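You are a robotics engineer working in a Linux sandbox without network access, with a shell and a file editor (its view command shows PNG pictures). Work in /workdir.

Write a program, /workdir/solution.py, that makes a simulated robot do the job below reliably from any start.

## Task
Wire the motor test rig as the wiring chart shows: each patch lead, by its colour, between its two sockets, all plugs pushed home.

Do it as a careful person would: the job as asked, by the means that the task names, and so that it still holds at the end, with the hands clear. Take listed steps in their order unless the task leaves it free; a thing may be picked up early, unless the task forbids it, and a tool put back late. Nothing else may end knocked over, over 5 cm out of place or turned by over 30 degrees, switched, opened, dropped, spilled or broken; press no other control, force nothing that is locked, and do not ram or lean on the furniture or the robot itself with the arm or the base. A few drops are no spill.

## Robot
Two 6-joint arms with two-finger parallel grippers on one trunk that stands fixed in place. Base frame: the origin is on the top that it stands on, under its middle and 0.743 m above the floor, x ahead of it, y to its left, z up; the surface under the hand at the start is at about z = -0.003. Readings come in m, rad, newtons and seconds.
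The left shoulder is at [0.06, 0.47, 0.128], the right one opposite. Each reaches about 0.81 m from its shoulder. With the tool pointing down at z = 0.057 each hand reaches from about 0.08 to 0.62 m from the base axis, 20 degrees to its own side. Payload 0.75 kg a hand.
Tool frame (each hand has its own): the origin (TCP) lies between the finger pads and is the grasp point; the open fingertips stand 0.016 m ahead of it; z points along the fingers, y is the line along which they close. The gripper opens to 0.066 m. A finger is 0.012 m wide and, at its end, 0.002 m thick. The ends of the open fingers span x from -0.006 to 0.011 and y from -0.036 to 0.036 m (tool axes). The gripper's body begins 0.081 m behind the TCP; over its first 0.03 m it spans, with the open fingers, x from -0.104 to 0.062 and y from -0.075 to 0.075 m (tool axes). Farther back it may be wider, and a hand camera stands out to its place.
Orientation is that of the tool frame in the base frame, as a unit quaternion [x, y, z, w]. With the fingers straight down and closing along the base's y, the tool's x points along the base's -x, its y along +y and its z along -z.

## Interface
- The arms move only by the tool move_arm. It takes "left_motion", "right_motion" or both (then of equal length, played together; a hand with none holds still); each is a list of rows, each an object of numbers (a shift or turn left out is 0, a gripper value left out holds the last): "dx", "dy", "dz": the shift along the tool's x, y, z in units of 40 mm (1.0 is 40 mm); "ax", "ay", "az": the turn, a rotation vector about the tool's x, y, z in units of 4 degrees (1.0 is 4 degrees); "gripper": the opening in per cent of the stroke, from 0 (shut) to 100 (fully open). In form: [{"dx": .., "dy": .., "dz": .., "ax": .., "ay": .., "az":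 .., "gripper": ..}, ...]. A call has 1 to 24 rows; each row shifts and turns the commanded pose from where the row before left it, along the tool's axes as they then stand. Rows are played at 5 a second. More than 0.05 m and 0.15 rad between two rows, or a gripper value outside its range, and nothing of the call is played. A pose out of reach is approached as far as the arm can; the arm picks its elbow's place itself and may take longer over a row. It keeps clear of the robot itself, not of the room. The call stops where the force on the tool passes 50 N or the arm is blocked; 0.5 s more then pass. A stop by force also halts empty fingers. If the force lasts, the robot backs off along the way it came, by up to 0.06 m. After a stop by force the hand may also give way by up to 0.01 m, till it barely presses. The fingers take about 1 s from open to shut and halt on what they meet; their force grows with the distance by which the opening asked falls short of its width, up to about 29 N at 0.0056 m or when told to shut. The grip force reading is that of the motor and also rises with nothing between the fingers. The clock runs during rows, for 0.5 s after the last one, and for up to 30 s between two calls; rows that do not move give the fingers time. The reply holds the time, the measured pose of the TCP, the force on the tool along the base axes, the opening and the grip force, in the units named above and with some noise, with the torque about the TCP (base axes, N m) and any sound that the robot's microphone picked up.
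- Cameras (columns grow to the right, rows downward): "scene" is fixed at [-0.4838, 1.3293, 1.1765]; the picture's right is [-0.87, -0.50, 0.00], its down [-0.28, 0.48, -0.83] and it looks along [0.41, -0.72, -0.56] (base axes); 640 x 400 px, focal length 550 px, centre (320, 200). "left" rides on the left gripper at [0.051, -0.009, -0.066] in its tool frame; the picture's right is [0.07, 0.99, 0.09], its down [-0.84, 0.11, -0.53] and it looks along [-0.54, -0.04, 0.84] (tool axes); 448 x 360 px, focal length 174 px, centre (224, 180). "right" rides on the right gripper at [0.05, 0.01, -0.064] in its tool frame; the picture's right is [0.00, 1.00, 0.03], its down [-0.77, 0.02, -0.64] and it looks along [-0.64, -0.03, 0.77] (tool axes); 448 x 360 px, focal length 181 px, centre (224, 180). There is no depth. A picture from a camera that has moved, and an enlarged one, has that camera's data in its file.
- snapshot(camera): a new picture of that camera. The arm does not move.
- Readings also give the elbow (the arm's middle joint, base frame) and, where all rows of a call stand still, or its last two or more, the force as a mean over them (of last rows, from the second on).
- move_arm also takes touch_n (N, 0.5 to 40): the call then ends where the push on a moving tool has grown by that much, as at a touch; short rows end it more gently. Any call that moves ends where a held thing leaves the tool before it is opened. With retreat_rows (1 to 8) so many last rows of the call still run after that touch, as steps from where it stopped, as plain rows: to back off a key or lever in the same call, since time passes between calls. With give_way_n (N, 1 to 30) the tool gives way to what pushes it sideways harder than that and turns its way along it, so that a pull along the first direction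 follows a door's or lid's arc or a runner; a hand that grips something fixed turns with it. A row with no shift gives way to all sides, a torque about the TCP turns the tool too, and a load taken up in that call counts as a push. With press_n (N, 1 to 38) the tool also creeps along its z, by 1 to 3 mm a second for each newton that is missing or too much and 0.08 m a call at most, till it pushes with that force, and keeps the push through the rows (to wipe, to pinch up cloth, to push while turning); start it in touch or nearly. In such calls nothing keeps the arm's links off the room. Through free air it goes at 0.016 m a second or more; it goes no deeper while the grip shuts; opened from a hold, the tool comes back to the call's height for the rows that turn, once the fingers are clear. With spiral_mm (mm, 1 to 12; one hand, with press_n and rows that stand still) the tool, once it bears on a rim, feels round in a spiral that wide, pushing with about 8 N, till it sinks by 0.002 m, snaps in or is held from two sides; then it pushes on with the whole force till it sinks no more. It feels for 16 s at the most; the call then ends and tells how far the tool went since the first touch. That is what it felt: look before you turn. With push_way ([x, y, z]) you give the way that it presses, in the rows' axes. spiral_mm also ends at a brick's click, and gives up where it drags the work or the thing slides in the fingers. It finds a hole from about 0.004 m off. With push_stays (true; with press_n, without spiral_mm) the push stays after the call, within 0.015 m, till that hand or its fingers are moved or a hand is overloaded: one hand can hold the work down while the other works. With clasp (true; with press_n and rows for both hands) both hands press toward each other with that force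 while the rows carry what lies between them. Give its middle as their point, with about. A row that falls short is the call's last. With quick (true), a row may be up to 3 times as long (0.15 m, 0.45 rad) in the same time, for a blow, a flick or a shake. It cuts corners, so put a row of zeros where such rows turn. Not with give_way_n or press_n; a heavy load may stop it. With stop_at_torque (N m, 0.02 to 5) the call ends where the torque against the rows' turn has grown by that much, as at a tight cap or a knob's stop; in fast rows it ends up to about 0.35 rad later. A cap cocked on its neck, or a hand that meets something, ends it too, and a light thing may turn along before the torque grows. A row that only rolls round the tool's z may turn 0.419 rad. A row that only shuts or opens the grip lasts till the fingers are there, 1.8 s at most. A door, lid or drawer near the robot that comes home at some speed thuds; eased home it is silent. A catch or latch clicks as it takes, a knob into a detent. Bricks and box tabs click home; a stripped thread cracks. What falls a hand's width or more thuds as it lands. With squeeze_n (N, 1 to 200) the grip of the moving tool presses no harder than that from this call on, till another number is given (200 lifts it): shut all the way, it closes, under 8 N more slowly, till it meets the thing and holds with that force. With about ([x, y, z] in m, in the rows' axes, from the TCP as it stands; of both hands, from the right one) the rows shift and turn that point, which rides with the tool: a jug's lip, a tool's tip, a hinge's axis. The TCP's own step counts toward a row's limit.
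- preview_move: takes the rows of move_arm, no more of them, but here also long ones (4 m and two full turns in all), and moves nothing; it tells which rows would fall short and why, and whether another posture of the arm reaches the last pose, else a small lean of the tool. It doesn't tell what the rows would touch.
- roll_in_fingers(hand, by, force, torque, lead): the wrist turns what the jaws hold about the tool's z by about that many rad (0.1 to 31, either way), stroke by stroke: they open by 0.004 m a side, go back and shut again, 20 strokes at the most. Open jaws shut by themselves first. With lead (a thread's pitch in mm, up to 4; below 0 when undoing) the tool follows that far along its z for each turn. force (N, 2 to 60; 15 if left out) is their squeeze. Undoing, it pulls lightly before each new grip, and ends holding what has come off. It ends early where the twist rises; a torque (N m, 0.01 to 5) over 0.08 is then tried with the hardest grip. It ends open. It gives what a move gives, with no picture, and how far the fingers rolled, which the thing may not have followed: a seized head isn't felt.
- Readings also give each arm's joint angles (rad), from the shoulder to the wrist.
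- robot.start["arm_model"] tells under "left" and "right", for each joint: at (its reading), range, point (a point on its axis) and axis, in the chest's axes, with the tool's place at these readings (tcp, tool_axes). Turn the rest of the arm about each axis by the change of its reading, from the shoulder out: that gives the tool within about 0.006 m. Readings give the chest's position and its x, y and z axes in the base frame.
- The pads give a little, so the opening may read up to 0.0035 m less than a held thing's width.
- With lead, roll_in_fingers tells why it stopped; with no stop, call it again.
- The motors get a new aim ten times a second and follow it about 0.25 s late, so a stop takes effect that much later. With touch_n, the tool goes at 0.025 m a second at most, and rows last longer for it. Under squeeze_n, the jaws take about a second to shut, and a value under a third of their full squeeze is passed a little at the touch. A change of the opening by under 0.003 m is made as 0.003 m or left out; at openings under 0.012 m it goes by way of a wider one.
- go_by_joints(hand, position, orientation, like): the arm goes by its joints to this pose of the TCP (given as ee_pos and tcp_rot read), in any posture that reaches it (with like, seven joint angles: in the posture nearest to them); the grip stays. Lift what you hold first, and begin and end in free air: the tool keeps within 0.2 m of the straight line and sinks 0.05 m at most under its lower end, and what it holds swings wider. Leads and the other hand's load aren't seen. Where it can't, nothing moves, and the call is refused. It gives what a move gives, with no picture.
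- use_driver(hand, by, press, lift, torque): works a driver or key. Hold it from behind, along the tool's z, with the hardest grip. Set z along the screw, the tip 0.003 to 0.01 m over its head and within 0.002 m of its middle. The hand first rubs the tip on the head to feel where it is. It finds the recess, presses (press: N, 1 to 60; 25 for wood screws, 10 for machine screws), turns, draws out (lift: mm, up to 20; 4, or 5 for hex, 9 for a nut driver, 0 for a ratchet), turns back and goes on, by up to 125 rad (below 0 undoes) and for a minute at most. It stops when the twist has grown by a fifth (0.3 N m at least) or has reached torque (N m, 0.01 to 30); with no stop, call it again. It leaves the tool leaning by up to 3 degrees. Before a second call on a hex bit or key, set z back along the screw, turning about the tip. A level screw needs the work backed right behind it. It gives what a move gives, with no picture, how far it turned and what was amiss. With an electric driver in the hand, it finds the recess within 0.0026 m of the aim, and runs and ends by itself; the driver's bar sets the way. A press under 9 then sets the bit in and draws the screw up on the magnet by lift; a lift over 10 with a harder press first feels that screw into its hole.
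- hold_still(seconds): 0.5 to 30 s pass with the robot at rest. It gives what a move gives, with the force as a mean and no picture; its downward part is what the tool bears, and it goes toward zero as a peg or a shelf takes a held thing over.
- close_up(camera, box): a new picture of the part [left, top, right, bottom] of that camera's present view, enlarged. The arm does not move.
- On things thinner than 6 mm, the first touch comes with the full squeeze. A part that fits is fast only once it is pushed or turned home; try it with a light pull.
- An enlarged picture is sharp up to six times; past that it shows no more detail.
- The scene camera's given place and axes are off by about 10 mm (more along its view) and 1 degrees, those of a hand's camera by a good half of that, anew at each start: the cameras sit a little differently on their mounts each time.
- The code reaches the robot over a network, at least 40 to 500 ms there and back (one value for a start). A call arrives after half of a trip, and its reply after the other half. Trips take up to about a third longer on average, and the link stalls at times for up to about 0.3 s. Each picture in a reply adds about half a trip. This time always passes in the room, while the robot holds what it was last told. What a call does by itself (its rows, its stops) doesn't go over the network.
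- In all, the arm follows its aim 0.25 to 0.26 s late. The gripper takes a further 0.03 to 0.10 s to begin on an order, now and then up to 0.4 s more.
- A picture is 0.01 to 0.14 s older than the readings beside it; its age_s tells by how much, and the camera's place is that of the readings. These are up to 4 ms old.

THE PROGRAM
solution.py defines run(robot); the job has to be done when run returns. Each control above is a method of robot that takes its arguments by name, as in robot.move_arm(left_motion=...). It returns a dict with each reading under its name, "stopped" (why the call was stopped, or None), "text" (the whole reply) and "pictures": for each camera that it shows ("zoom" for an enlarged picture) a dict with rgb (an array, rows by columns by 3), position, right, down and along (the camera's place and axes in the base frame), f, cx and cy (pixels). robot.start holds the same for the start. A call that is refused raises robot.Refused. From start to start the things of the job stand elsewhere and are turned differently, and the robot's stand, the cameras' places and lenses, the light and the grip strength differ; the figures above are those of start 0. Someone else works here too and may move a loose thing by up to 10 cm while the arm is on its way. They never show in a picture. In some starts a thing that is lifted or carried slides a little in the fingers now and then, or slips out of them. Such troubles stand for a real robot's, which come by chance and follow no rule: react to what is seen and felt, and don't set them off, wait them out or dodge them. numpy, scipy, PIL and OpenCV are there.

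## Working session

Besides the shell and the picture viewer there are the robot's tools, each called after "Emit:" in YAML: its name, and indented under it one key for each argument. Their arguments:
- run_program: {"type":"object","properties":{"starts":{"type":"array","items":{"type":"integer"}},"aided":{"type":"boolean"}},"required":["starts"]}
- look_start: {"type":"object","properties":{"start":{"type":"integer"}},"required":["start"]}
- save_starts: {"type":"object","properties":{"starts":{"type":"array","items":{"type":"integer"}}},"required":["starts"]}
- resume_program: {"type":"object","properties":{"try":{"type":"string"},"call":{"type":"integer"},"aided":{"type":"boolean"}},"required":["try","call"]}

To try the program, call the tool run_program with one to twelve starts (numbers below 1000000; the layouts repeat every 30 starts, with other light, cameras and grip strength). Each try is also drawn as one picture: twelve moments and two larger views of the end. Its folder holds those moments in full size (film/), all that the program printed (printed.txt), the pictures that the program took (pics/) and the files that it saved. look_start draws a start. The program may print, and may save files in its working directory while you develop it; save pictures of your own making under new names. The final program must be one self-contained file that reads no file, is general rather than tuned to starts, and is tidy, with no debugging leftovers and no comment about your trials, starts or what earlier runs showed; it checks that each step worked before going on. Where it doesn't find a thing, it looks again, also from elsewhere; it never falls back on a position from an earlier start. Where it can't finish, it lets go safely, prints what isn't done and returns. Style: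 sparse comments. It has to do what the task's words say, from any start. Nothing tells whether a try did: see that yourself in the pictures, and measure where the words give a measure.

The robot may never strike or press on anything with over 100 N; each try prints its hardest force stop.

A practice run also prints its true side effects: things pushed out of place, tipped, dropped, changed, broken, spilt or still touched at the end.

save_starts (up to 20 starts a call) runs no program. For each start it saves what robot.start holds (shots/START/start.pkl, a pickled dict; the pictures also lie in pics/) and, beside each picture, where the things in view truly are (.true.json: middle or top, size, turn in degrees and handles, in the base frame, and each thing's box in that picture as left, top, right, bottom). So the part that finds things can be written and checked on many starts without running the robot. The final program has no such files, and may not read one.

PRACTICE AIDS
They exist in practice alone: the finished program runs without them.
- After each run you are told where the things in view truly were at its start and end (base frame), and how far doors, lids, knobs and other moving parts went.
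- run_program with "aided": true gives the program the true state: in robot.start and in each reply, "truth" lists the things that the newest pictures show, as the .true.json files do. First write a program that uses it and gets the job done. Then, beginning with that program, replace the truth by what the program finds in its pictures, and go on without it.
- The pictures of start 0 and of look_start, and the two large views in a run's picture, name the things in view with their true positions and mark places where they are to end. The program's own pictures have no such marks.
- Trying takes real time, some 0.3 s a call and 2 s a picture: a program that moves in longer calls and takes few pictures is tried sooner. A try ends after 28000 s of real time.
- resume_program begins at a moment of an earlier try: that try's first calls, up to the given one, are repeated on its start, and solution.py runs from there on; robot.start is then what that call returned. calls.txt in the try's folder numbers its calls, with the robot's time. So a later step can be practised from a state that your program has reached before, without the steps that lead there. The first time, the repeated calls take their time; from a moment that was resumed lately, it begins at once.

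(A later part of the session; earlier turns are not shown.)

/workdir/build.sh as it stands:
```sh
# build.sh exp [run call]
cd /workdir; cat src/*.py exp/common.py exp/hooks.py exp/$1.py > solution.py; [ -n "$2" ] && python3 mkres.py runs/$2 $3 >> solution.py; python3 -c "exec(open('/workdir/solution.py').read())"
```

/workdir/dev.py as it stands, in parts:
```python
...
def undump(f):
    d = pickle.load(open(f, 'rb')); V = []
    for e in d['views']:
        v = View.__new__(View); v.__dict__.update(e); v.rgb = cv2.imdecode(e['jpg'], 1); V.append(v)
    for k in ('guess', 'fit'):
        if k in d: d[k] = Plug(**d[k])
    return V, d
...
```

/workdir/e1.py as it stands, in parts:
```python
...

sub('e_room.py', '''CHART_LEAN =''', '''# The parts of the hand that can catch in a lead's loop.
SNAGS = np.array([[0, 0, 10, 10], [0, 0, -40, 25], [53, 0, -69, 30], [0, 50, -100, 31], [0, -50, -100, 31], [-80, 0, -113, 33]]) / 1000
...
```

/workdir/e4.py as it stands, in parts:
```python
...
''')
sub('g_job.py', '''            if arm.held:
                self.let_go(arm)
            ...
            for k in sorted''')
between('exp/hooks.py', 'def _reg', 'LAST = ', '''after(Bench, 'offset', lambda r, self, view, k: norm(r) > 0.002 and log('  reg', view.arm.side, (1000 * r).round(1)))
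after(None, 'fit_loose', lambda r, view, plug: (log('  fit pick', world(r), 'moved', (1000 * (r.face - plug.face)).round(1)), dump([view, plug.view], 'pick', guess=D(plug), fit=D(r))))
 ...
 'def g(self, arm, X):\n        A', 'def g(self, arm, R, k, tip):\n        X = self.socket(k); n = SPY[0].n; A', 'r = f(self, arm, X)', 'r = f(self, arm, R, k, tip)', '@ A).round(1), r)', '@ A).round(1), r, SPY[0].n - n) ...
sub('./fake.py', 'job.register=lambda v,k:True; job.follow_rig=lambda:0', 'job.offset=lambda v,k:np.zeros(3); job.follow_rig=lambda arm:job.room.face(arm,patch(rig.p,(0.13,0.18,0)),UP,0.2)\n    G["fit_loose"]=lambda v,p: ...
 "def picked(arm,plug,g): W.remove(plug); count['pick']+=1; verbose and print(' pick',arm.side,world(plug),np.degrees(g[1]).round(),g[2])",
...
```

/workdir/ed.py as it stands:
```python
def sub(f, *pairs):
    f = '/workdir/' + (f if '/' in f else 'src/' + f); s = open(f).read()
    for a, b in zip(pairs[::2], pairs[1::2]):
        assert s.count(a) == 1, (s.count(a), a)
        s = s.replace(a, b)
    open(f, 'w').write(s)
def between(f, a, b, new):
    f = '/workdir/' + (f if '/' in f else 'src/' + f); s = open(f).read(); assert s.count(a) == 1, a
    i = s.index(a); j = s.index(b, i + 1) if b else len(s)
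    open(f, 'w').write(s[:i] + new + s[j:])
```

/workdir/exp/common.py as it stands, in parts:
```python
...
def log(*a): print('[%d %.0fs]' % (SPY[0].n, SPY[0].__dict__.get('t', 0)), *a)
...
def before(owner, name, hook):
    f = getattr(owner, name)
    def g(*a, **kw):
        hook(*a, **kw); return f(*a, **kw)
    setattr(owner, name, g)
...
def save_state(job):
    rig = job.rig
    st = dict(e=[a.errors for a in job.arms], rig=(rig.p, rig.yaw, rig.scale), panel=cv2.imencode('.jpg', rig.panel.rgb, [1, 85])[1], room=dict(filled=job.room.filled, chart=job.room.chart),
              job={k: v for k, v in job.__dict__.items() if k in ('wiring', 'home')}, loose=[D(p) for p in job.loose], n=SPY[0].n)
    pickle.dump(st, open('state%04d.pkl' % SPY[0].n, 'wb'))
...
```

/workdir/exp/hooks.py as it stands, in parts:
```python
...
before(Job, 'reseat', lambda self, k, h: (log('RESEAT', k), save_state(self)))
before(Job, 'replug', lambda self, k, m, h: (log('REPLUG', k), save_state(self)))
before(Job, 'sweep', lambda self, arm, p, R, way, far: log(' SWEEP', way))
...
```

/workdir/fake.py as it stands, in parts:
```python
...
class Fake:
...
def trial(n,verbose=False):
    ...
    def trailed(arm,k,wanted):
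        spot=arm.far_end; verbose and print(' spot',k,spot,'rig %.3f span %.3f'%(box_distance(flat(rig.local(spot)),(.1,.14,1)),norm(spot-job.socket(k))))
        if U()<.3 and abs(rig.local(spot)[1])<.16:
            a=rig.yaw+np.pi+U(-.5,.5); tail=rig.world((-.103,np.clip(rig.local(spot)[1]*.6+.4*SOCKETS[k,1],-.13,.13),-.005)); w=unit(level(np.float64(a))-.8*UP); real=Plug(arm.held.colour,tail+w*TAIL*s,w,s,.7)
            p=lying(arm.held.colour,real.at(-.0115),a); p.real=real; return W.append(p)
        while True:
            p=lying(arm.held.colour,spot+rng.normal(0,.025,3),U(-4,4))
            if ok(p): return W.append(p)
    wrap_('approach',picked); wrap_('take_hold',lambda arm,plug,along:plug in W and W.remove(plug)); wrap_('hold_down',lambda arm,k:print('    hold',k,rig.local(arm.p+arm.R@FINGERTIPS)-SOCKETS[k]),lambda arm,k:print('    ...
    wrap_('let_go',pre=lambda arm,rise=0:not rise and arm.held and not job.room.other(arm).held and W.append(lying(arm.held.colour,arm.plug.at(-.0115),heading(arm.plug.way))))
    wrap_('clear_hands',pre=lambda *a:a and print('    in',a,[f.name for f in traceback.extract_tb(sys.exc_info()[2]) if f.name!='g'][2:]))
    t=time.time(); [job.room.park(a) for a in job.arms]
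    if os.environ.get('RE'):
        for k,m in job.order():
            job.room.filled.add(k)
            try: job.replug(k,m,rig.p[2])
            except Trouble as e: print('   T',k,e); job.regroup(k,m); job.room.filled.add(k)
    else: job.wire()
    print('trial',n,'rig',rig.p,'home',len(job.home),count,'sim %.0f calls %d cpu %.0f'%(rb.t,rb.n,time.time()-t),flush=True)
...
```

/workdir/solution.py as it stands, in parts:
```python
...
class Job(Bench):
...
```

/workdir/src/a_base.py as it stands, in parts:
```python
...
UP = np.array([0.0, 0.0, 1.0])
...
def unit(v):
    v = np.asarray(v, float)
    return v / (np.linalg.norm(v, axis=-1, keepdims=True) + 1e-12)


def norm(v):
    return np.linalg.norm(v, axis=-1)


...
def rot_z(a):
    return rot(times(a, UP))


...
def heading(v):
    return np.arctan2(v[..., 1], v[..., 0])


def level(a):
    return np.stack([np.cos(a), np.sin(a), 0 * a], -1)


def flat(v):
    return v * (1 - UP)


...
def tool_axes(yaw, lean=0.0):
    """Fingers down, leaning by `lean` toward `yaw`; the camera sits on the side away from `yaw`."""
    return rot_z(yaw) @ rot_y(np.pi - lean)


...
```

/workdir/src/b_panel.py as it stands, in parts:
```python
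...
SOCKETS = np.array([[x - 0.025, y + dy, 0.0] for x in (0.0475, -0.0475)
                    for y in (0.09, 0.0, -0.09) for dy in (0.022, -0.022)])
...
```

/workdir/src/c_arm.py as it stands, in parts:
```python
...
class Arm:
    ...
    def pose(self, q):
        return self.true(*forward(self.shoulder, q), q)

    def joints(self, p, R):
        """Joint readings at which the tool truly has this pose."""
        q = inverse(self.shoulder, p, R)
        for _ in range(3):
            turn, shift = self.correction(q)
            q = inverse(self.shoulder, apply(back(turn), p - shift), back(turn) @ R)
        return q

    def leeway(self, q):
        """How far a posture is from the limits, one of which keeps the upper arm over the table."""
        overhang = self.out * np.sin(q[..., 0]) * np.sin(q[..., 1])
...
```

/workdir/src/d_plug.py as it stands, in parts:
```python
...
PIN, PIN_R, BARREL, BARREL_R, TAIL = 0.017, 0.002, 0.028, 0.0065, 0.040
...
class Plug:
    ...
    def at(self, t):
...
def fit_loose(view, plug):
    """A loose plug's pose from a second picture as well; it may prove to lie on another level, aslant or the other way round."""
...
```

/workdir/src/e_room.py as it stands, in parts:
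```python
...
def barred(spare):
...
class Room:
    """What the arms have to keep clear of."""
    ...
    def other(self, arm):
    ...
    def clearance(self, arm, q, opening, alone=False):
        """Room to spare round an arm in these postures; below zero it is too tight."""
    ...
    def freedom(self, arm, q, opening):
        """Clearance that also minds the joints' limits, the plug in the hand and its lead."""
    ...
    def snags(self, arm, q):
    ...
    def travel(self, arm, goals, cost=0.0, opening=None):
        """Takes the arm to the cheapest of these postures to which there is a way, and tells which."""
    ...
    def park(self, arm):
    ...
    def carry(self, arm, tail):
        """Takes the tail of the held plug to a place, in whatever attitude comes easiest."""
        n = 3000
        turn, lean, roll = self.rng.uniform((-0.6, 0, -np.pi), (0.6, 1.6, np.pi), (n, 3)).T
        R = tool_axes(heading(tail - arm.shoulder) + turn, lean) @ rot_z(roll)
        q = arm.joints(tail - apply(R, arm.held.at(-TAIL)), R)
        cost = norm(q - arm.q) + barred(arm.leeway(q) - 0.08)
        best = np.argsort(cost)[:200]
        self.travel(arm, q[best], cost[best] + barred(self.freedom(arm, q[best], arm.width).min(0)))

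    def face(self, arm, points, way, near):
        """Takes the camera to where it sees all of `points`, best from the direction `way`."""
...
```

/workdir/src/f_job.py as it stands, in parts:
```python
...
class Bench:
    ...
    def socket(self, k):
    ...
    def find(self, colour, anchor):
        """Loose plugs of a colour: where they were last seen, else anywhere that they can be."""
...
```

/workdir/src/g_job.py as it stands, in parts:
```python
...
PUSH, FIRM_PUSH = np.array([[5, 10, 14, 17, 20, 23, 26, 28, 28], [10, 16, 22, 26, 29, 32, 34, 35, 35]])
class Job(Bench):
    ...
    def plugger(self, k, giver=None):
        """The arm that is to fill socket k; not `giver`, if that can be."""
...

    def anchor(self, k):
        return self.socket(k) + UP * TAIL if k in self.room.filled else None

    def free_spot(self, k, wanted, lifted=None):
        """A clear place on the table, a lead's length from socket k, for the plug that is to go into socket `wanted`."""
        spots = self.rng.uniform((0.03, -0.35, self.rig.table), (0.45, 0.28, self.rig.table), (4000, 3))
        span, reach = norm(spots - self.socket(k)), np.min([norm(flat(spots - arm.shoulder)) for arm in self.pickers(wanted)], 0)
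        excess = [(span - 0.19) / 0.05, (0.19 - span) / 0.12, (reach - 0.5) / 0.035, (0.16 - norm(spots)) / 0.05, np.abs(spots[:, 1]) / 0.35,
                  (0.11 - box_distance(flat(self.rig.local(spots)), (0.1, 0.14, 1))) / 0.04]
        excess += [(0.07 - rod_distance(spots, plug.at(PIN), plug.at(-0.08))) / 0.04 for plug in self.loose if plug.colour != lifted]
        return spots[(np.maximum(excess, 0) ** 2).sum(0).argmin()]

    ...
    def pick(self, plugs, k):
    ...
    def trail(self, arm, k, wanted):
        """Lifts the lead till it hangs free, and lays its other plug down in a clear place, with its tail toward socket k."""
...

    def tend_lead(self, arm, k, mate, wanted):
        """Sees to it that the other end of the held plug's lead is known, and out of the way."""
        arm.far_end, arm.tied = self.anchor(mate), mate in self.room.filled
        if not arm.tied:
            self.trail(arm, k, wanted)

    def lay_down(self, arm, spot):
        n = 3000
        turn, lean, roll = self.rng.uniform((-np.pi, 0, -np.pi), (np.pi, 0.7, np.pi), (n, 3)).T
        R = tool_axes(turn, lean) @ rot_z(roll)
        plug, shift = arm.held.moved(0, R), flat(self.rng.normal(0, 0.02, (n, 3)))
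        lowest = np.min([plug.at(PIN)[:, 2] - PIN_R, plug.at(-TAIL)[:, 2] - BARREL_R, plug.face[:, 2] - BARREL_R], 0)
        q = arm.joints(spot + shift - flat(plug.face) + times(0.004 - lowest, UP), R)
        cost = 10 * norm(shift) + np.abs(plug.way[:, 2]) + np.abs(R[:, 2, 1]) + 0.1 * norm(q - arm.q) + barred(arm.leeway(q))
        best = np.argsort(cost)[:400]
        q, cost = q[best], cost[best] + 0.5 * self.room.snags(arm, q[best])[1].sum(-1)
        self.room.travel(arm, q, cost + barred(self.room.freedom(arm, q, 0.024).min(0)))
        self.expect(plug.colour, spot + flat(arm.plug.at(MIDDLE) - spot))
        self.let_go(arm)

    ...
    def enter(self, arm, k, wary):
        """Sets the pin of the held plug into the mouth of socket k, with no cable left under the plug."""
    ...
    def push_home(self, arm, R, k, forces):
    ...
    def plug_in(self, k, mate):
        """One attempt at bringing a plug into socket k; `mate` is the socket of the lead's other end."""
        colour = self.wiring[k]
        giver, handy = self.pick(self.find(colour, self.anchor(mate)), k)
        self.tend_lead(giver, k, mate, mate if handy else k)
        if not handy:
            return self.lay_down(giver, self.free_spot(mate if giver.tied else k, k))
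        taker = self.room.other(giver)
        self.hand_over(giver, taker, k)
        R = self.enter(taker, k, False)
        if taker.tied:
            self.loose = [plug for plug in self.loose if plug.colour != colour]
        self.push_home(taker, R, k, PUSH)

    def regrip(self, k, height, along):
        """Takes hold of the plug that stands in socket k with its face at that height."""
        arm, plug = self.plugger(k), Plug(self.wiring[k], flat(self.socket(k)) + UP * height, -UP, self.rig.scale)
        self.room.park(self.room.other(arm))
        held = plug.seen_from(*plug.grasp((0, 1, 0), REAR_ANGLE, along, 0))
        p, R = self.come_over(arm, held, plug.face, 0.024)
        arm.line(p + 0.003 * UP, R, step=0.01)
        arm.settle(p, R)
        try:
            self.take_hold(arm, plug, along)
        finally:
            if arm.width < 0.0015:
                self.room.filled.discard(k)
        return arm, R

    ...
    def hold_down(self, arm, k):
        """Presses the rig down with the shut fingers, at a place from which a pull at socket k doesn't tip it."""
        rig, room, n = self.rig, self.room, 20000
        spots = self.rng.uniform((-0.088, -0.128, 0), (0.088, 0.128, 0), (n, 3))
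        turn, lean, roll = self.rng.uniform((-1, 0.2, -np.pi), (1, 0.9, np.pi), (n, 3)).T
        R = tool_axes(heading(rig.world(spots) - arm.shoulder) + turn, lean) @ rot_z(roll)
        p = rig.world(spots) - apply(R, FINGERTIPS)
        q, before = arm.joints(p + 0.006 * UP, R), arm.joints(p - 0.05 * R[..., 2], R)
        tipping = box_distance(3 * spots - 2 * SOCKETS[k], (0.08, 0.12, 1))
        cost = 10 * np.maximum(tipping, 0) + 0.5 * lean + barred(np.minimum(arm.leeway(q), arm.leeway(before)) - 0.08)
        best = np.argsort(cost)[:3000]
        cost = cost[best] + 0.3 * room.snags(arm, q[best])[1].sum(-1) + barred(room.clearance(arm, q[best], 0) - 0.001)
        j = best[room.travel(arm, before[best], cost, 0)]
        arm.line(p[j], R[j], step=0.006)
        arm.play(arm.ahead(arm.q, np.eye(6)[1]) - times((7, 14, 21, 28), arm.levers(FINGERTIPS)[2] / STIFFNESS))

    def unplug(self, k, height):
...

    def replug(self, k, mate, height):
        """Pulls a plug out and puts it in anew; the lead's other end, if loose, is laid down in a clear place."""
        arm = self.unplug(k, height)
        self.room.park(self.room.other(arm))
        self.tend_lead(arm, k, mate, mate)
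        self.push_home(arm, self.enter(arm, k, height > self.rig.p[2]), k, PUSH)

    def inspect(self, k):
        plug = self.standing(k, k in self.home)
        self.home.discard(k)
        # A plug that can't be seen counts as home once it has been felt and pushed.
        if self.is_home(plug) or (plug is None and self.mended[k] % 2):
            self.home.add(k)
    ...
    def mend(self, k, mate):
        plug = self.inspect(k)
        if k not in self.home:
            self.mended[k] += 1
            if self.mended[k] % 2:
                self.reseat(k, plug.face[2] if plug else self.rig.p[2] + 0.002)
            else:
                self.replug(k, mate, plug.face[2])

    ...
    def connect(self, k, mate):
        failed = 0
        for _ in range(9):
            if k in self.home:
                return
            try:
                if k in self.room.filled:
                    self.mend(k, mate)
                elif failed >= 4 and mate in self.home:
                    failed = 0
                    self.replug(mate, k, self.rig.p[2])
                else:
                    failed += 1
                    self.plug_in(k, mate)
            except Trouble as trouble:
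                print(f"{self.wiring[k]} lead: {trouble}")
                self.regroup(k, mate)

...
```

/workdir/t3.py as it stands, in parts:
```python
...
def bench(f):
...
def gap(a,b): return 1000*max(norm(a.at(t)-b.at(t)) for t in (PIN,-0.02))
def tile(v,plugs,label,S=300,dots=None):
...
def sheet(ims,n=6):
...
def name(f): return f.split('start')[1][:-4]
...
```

```bash
cd /workdir && cat > e5.py <<'E'
from ed import *
sub('g_job.py', '''self.rig, self.room, 20000''', '''self.rig, self.room, 15000''', '''        cost = 10 * np.maximum(tipping, 0) + 0.5 * lean + barred(np.minimum(arm.leeway(q), arm.leeway(before)) - 0.08)
        best = np.argsort(cost)[:3000]
        cost = cost[best] + 0.3 * room.snags(arm, q[best])[1].sum(-1) + barred(room.clearance(arm, q[best], 0) - 0.001)
        j = best[room.travel(arm, before[best], cost, 0)]
''', '''        cost = (10 * np.maximum(tipping, 0) + 0.5 * lean + 0.3 * room.snags(arm, q)[1].sum(-1)
                + barred(np.minimum(arm.leeway(q), arm.leeway(before)) - 0.08) + barred(room.clearance(arm, q, 0) - 0.001))
        j = room.travel(arm, before, cost, 0)
''', '''        arm, plug = self.plugger(k), Plug(self.wiring[k], flat(self.socket(k)) + UP * height, -UP, self.rig.scale)
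''', '''        arm = self.plugger(k, self.right if SOCKETS[k, 1] > 0 else self.left)
        plug = Plug(self.wiring[k], flat(self.socket(k)) + UP * height, -UP, self.rig.scale)
''', '''    def replug(self, k, mate, height):
        """Pulls a plug out and puts it in anew; the lead's other end, if loose, is laid down in a clear place."""
        arm = self.unplug(k, height)
        self.room.park(self.room.other(arm))
        self.tend_lead(arm, k, mate, mate)
        self.push_home(arm, self.enter(arm, k, height > self.rig.p[2]), k, PUSH)
''', '''    def replug(self, k, mate, height):
        """Pulls a plug out, sweeps away what may have been under it, and puts it in anew."""
        arm = self.unplug(k, height)
        self.push_home(arm, self.enter(arm, k, True), k, PUSH)

    def fetch_end(self, k, mate):
        """Takes the plug out of socket k for a while, to lay the lead's loose end in a better place."""
        arm = self.unplug(k, self.rig.p[2])
        self.room.park(self.room.other(arm))
        self.trail(arm, k, mate)
        self.push_home(arm, self.enter(arm, k, False), k, PUSH)
''', 'self.replug(mate, k, self.rig.p[2])', 'self.fetch_end(mate, k)', 'def replug(self, k, mate, height)', 'def replug(self, k, height)', 'self.replug(k, mate, plug.face[2])', 'self.replug(k, plug.face[2])',
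'''        self.tend_lead(giver, k, mate, mate if handy else k)
''', '''        giver.far_end, giver.tied = anchor, anchor is not None
        if not giver.tied:
            self.trail(giver, k, mate if handy else k)
''', '''        colour = self.wiring[k]
        giver, handy = self.pick(self.find(colour, self.anchor(mate)), k)
''', '''        colour, anchor = self.wiring[k], self.socket(mate) + UP * TAIL if mate in self.room.filled else None
        giver, handy = self.pick(self.find(colour, anchor), k)
''')
between('g_job.py', '    def tend_lead', '    def lay_down', '')
between('g_job.py', '    def anchor', '    def free_spot', '')
sub('./fake.py', 'job.replug(k,m,rig.p[2])', '(job.replug(k,rig.p[2]) if m in job.room.filled else job.fetch_end(k,m))', "print('   T',k,e)", "print('   T',k,e,[(a.q,a.p) for a in job.arms if a.held],traceback.extract_tb(sys.exc_info()[2])[-3].line)")
sub('exp/hooks.py', "lambda self, k, m, h: (log('REPLUG', k), save_state(self)))", "lambda self, k, h: (log('REPLUG', k), save_state(self)))\nbefore(Job, 'fetch_end', lambda self, k, m: (log('REPLUG fetch', k), save_state(self)))")
E
./py e5.py && (RE=1 ./py fake.py "[0,2]" > tmp/f1.txt 2>&1 & RE=1 ./py fake.py "[1,3]" > tmp/f2.txt 2>&1; wait; cat tmp/f1.txt tmp/f2.txt | tr -s ' ' | sed 's/try hold/t/; s/hold [0-9]*//' | cut -c1-250 | tr '\n' ';' | sed 's/trial/\n&/g')
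```

```text
 t 6;  [-0.002 -0.095 -0.026]; t 1;  [-0.044 -0.07 -0.027]; t 11;  [-0.01 0.104 -0.067]; t 4;  [ 0.047 0.086 -0.069]; t 8;  [ 0.06 0.065 -0.052]; t 2;  [ 0.054 0.067 -0.056]; t 9;  [-0.01 0.083 -0.054]; t 5;  [ 0.046 0.123 -0.072]; t 0;  [ 0.045 -0.111 -0.035]; t 3;  [ 0.056 0.079 -0.061]; t 7;  [-0.016 -0.086 -0.022]; t 10;  [-0.015 0.104 -0.06 ];
trial 0 rig [ 0.291 -0.134 0.037] home 11 {'pick': 0} sim 995 calls 475 cpu 39; t 6;  [ 0.034 -0.079 -0.046]; T 6 no free way for the left arm [(array([-1.153, -0.125, 1.18 , -0.151, 1.524, 0.066]), array([0.19 , 0.103, 0.414]))] ; in (6, 1) ['trail', 'carry', 'travel']; t 1;  [-0.044 -0.078 -0.043]; t 11;  [ 0.008 0.099 -0.051]; t 4;  [ 0.053 0.082 -0.056]; t 8;  [-0.017 -0.071 -0.035]; t 2;  [ 0.019 -0.061 -0.043]; t 9;  [-0.017 0.098 -0.037]; t 5;  [ 0.028 0.1 -0.057]; t 0;  [ 0.046 -0.101 -0.053]; T 0 no free way for the left arm [(array([-0.962, -0.148, 1.288, -0.128, 1.237, -0.216]), array([0.283, 0.107, 0.416]))] ; in (0, 3) ['trail', 'carry', 'travel']; t 3;  [ 0.055 0.099 -0.047]; t 7;  [-0.018 -0.085 -0.038]; T 7 no free way for the left arm [(array([-1.238, -0.13 , 1.254, 0.08 , 1.271, 0.068]), array([0.214, 0.072, 0.417]))] ; in (7, 10) ['trail', 'carry', 'travel']; t 10;  [-0.02 0.09 -0.045];
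trial 2 rig [ 0.295 -0.026 0.035] home 9 {'pick': 0} sim 1003 calls 471 cpu 41; t 6;  [-0.002 -0.088 -0.037]; t 1;  [-0.007 0.06 -0.056]; t 11;  [-0.006 0.105 -0.072]; t 4;  [-0.096 0.064 -0.068]; t 8;  [ 0.054 0.068 -0.057]; t 2;  [ 0.043 0.081 -0.066]; t 9;  [-0.019 0.103 -0.053]; t 5;  [ 0.031 0.157 -0.076]; t 0;  [ 0.034 -0.092 -0.047]; t 3;  [ 0.045 0.123 -0.067]; t 7;  [-0.015 -0.087 -0.033]; t 10;  [-0.016 0.092 -0.063];
trial 1 rig [ 0.383 -0.12 0.05 ] home 11 {'pick': 0} sim 1121 calls 536 cpu 38; t 6;  [ 0.044 -0.096 -0.048]; t 1;  [-0.034 -0.082 -0.043]; t 11;  [-0.003 0.09 -0.052]; t 4;  [-0.093 0.077 -0.047]; t 8;  [-0.014 -0.086 -0.035]; T 8 no free way for the left arm [(array([-1.287, -0.112, 1.057, -0.084, 2.039, -0.213]), array([0.13 , 0.178, 0.412]))] ; in (8, 2) ['trail', 'carry', 'travel']; t 2;  [ 0.039 -0.073 -0.041]; t 9;  [-0.019 0.103 -0.037]; t 5;  [ 0.042 0.108 -0.061]; t 0;  [ 0.044 -0.089 -0.052]; t 3;  [ 0.039 0.087 -0.051]; t 10;  [-0.022 0.088 -0.045]; t 7;  [-0.011 -0.114 -0.036];
trial 3 rig [ 0.287 -0.028 0.041] home 10 {'pick': 0} sim 1085 calls 523 cpu 36;
```

```bash
cd /workdir && cat > tmp/dbg.py <<'E'
from fake import *
f=Room.travel
def g(self,arm,goals,cost=0.0,opening=None):
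    try: return f(self,arm,goals,cost,opening)
    except Trouble:
        print(np.isfinite(cost).sum(), self.freedom(arm,goals[:4],arm.width), arm.pose(goals[:2])[0], self.other(arm).p, self.clearance(arm,goals[:4],0.012,True)); sys.exit()
Room.travel=g
trial(2,True)
E
RE=1 ./py tmp/dbg.py
```

```text
    try hold 6
    hold 6 [ 0.034 -0.079 -0.046]
0 [[ 0.065  0.095  0.1    0.08 ]
 [-0.099 -0.07  -0.067 -0.055]
 [ 0.174  0.165  0.194  0.196]
 [ 0.182  0.177  0.196  0.197]
 [ 0.214  0.214  0.214  0.214]] [[0.074 0.187 0.419]
 [0.071 0.187 0.422]] [ 0.29 -0.26  0.24] [0.065 0.095 0.1   0.08 ]
```

```bash
cd /workdir && cat > tmp/dbg.py <<'E'
from fake import *
job=Job(Fake(0)); arm=job.left; n=3000; rng=job.rng
for z in (0.48,0.44,0.4,0.32,0.2,0.1,0.01):
    o=[]
    for r in np.arange(0.26,0.72,0.03):
        tail=flat(arm.shoulder)+r*level(np.float64(-1.3))+z*UP
        turn, lean, roll = rng.uniform((-0.6, 0, -np.pi), (0.6, 1.6, np.pi), (n, 3)).T
        R = tool_axes(heading(tail - arm.shoulder) + turn, lean) @ rot_z(roll)
        o.append((arm.leeway(arm.joints(tail,R))>0.08).sum())
    print(z,np.array(o))
print(np.arange(0.26,0.72,0.03))
E
./py tmp/dbg.py
```

```text
0.48 [  0   0 157 274 351 442 538 751 905 887 712 565 320 137   0   0]
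0.44 [   0    0  156  355  499  591  695  863 1159 1089  962  749  548  362   72    0]
0.4 [   0    0  185  421  595  747  849 1034 1341 1377 1139  983  746  540  267   32]
0.32 [   0    0  100  359  648  904 1189 1643 2001 1739 1545 1293 1083  877  615  324]
0.2 [   0    0   10  310  657 1231 1992 2354 2322 2312 2006 1780 1509 1289 1033  763]
0.1 [  73  277  822 1389 2130 2114 2134 2132 2164 2181 2120 1918 1772 1508 1245 1000]
0.01 [1129 1752 1827 1865 1825 1885 1863 1885 1918 1994 1999 2036 1780 1531 1305  778]
[0.26 0.29 0.32 0.35 0.38 0.41 0.44 0.47 0.5  0.53 0.56 0.59 0.62 0.65 0.68 0.71]
```

```bash
cd /workdir && cat > e5.py <<'E'
from ed import *
sub('e_room.py', '''        n = 3000
        turn, lean, roll = self.rng.uniform((-0.6, 0, -np.pi), (0.6, 1.6, np.pi), (n, 3)).T
        R = tool_axes(heading(tail - arm.shoulder) + turn, lean) @ rot_z(roll)
''', '''        out = flat(tail - arm.shoulder)
        tail = tail - out + np.clip(norm(out), 0.36, 0.64) * unit(out)
        turn, lean, roll = self.rng.uniform((-0.6, 0, -np.pi), (0.6, 1.6, np.pi), (3000, 3)).T
        R = tool_axes(heading(out) + turn, lean) @ rot_z(roll)
''', 'to a place, in whatever', 'as near to a place as it goes, in whatever')
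sub('g_job.py', '''        excess += [(0.07 - rod''', '''        excess += [(0.38 - norm(flat(spots - arm.shoulder))) / 0.02 for arm in self.arms]
        excess += [(0.07 - rod''')
E
./py e5.py && (./py fake.py "range(4,10)" > tmp/f1.txt 2>&1 & ./py fake.py "range(10,16)" > tmp/f2.txt 2>&1; wait; cat tmp/f1.txt tmp/f2.txt | grep -v None | tr -s ' ' | cut -c1-250); sh build.sh f2
```

```text
trial 4 rig [ 0.324 -0.003 0.04 ] home 12 {'pick': 13} sim 1100 calls 500 cpu 26
trial 5 rig [ 0.364 -0.068 0.042] home 12 {'pick': 13} sim 1040 calls 486 cpu 27
trial 6 rig [ 0.301 -0.088 0.041] home 12 {'pick': 14} sim 1196 calls 531 cpu 32
trial 7 rig [ 0.376 -0.031 0.04 ] home 12 {'pick': 14} sim 1092 calls 502 cpu 27
trial 8 rig [ 0.388 -0.095 0.046] home 12 {'pick': 14} sim 1179 calls 548 cpu 29
trial 9 rig [ 0.294 -0.056 0.05 ] home 12 {'pick': 14} sim 1030 calls 469 cpu 25
trial 10 rig [ 0.283 -0.024 0.041] home 12 {'pick': 14} sim 1097 calls 491 cpu 31
trial 11 rig [ 0.322 -0.056 0.033] home 12 {'pick': 13} sim 1015 calls 466 cpu 26
trial 12 rig [ 0.383 -0.113 0.036] home 12 {'pick': 15} sim 1052 calls 477 cpu 27
trial 13 rig [ 0.37 -0.026 0.042] home 12 {'pick': 13} sim 1038 calls 493 cpu 26
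trial 14 rig [ 0.304 -0.042 0.051] home 12 {'pick': 15} sim 1165 calls 535 cpu 31
trial 15 rig [ 0.365 -0.092 0.038] home 12 {'pick': 12} sim 957 calls 454 cpu 22
```

```bash
cd /workdir && cat > t10.py <<'E'
from t3 import *
def one(f):
    V, d = undump(f); g = d['guess']; g.view = V[1]; p = fit_loose(V[0], g); b = bench(f)
    if gap(p, d['fit']) < 1.2: return []
    print(name(f), '%.2f -> %.2f' % (d['fit'].score, p.score), 'tilt %.0f' % np.degrees(np.arcsin(-p.way[2])), 'tip z %.1f' % (1000 * (p.at(PIN)[2] - b.rig.table)), 'gap %.1f' % gap(p, d['fit']))
    return [tile(v, [p], name(f) + ' %.2f' % p.score, 200, np.zeros((0, 3))) for v in V] if -p.way[2] < 0.5 else []
fs = sorted(glob.glob('runs/032*/v*pick.pkl')); print(len(fs))
with Pool(2) as P: R = P.map(one, fs)
sheet(sum(R, []), 8)
E
time ./py t10.py
```

```text
188
0/v0345_pick 0.43 -> 0.45 tilt 43 tip z -38.8 gap 45.0
0/v0408_pick 0.29 -> 0.60 tilt 5 tip z 46.4 gap 44.9
0/v0422_pick 0.28 -> 0.56 tilt 15 tip z 44.5 gap 49.0
2/v1207_pick 0.39 -> 0.44 tilt 20 tip z 6.7 gap 12.6
2/v1413_pick 0.40 -> 0.47 tilt -11 tip z 52.6 gap 49.9
3/v0077_pick 0.64 -> 0.61 tilt 1 tip z 6.3 gap 1.3
3/v0751_pick 0.62 -> 0.63 tilt 28 tip z -7.0 gap 9.4
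4/v0432_pick 0.38 -> 0.66 tilt 40 tip z 1.0 gap 13.5
4/v0444_pick 0.43 -> 0.65 tilt 40 tip z 2.0 gap 59.1
7/v0163_pick 0.35 -> 0.59 tilt 39 tip z 2.0 gap 20.6
7/v0177_pick 0.42 -> 0.57 tilt 39 tip z 2.1 gap 12.3
7/v0379_pick 0.36 -> 0.61 tilt 37 tip z 1.1 gap 22.8
real	2m53.670s
user	5m25.988s
sys	0m9.118s
```

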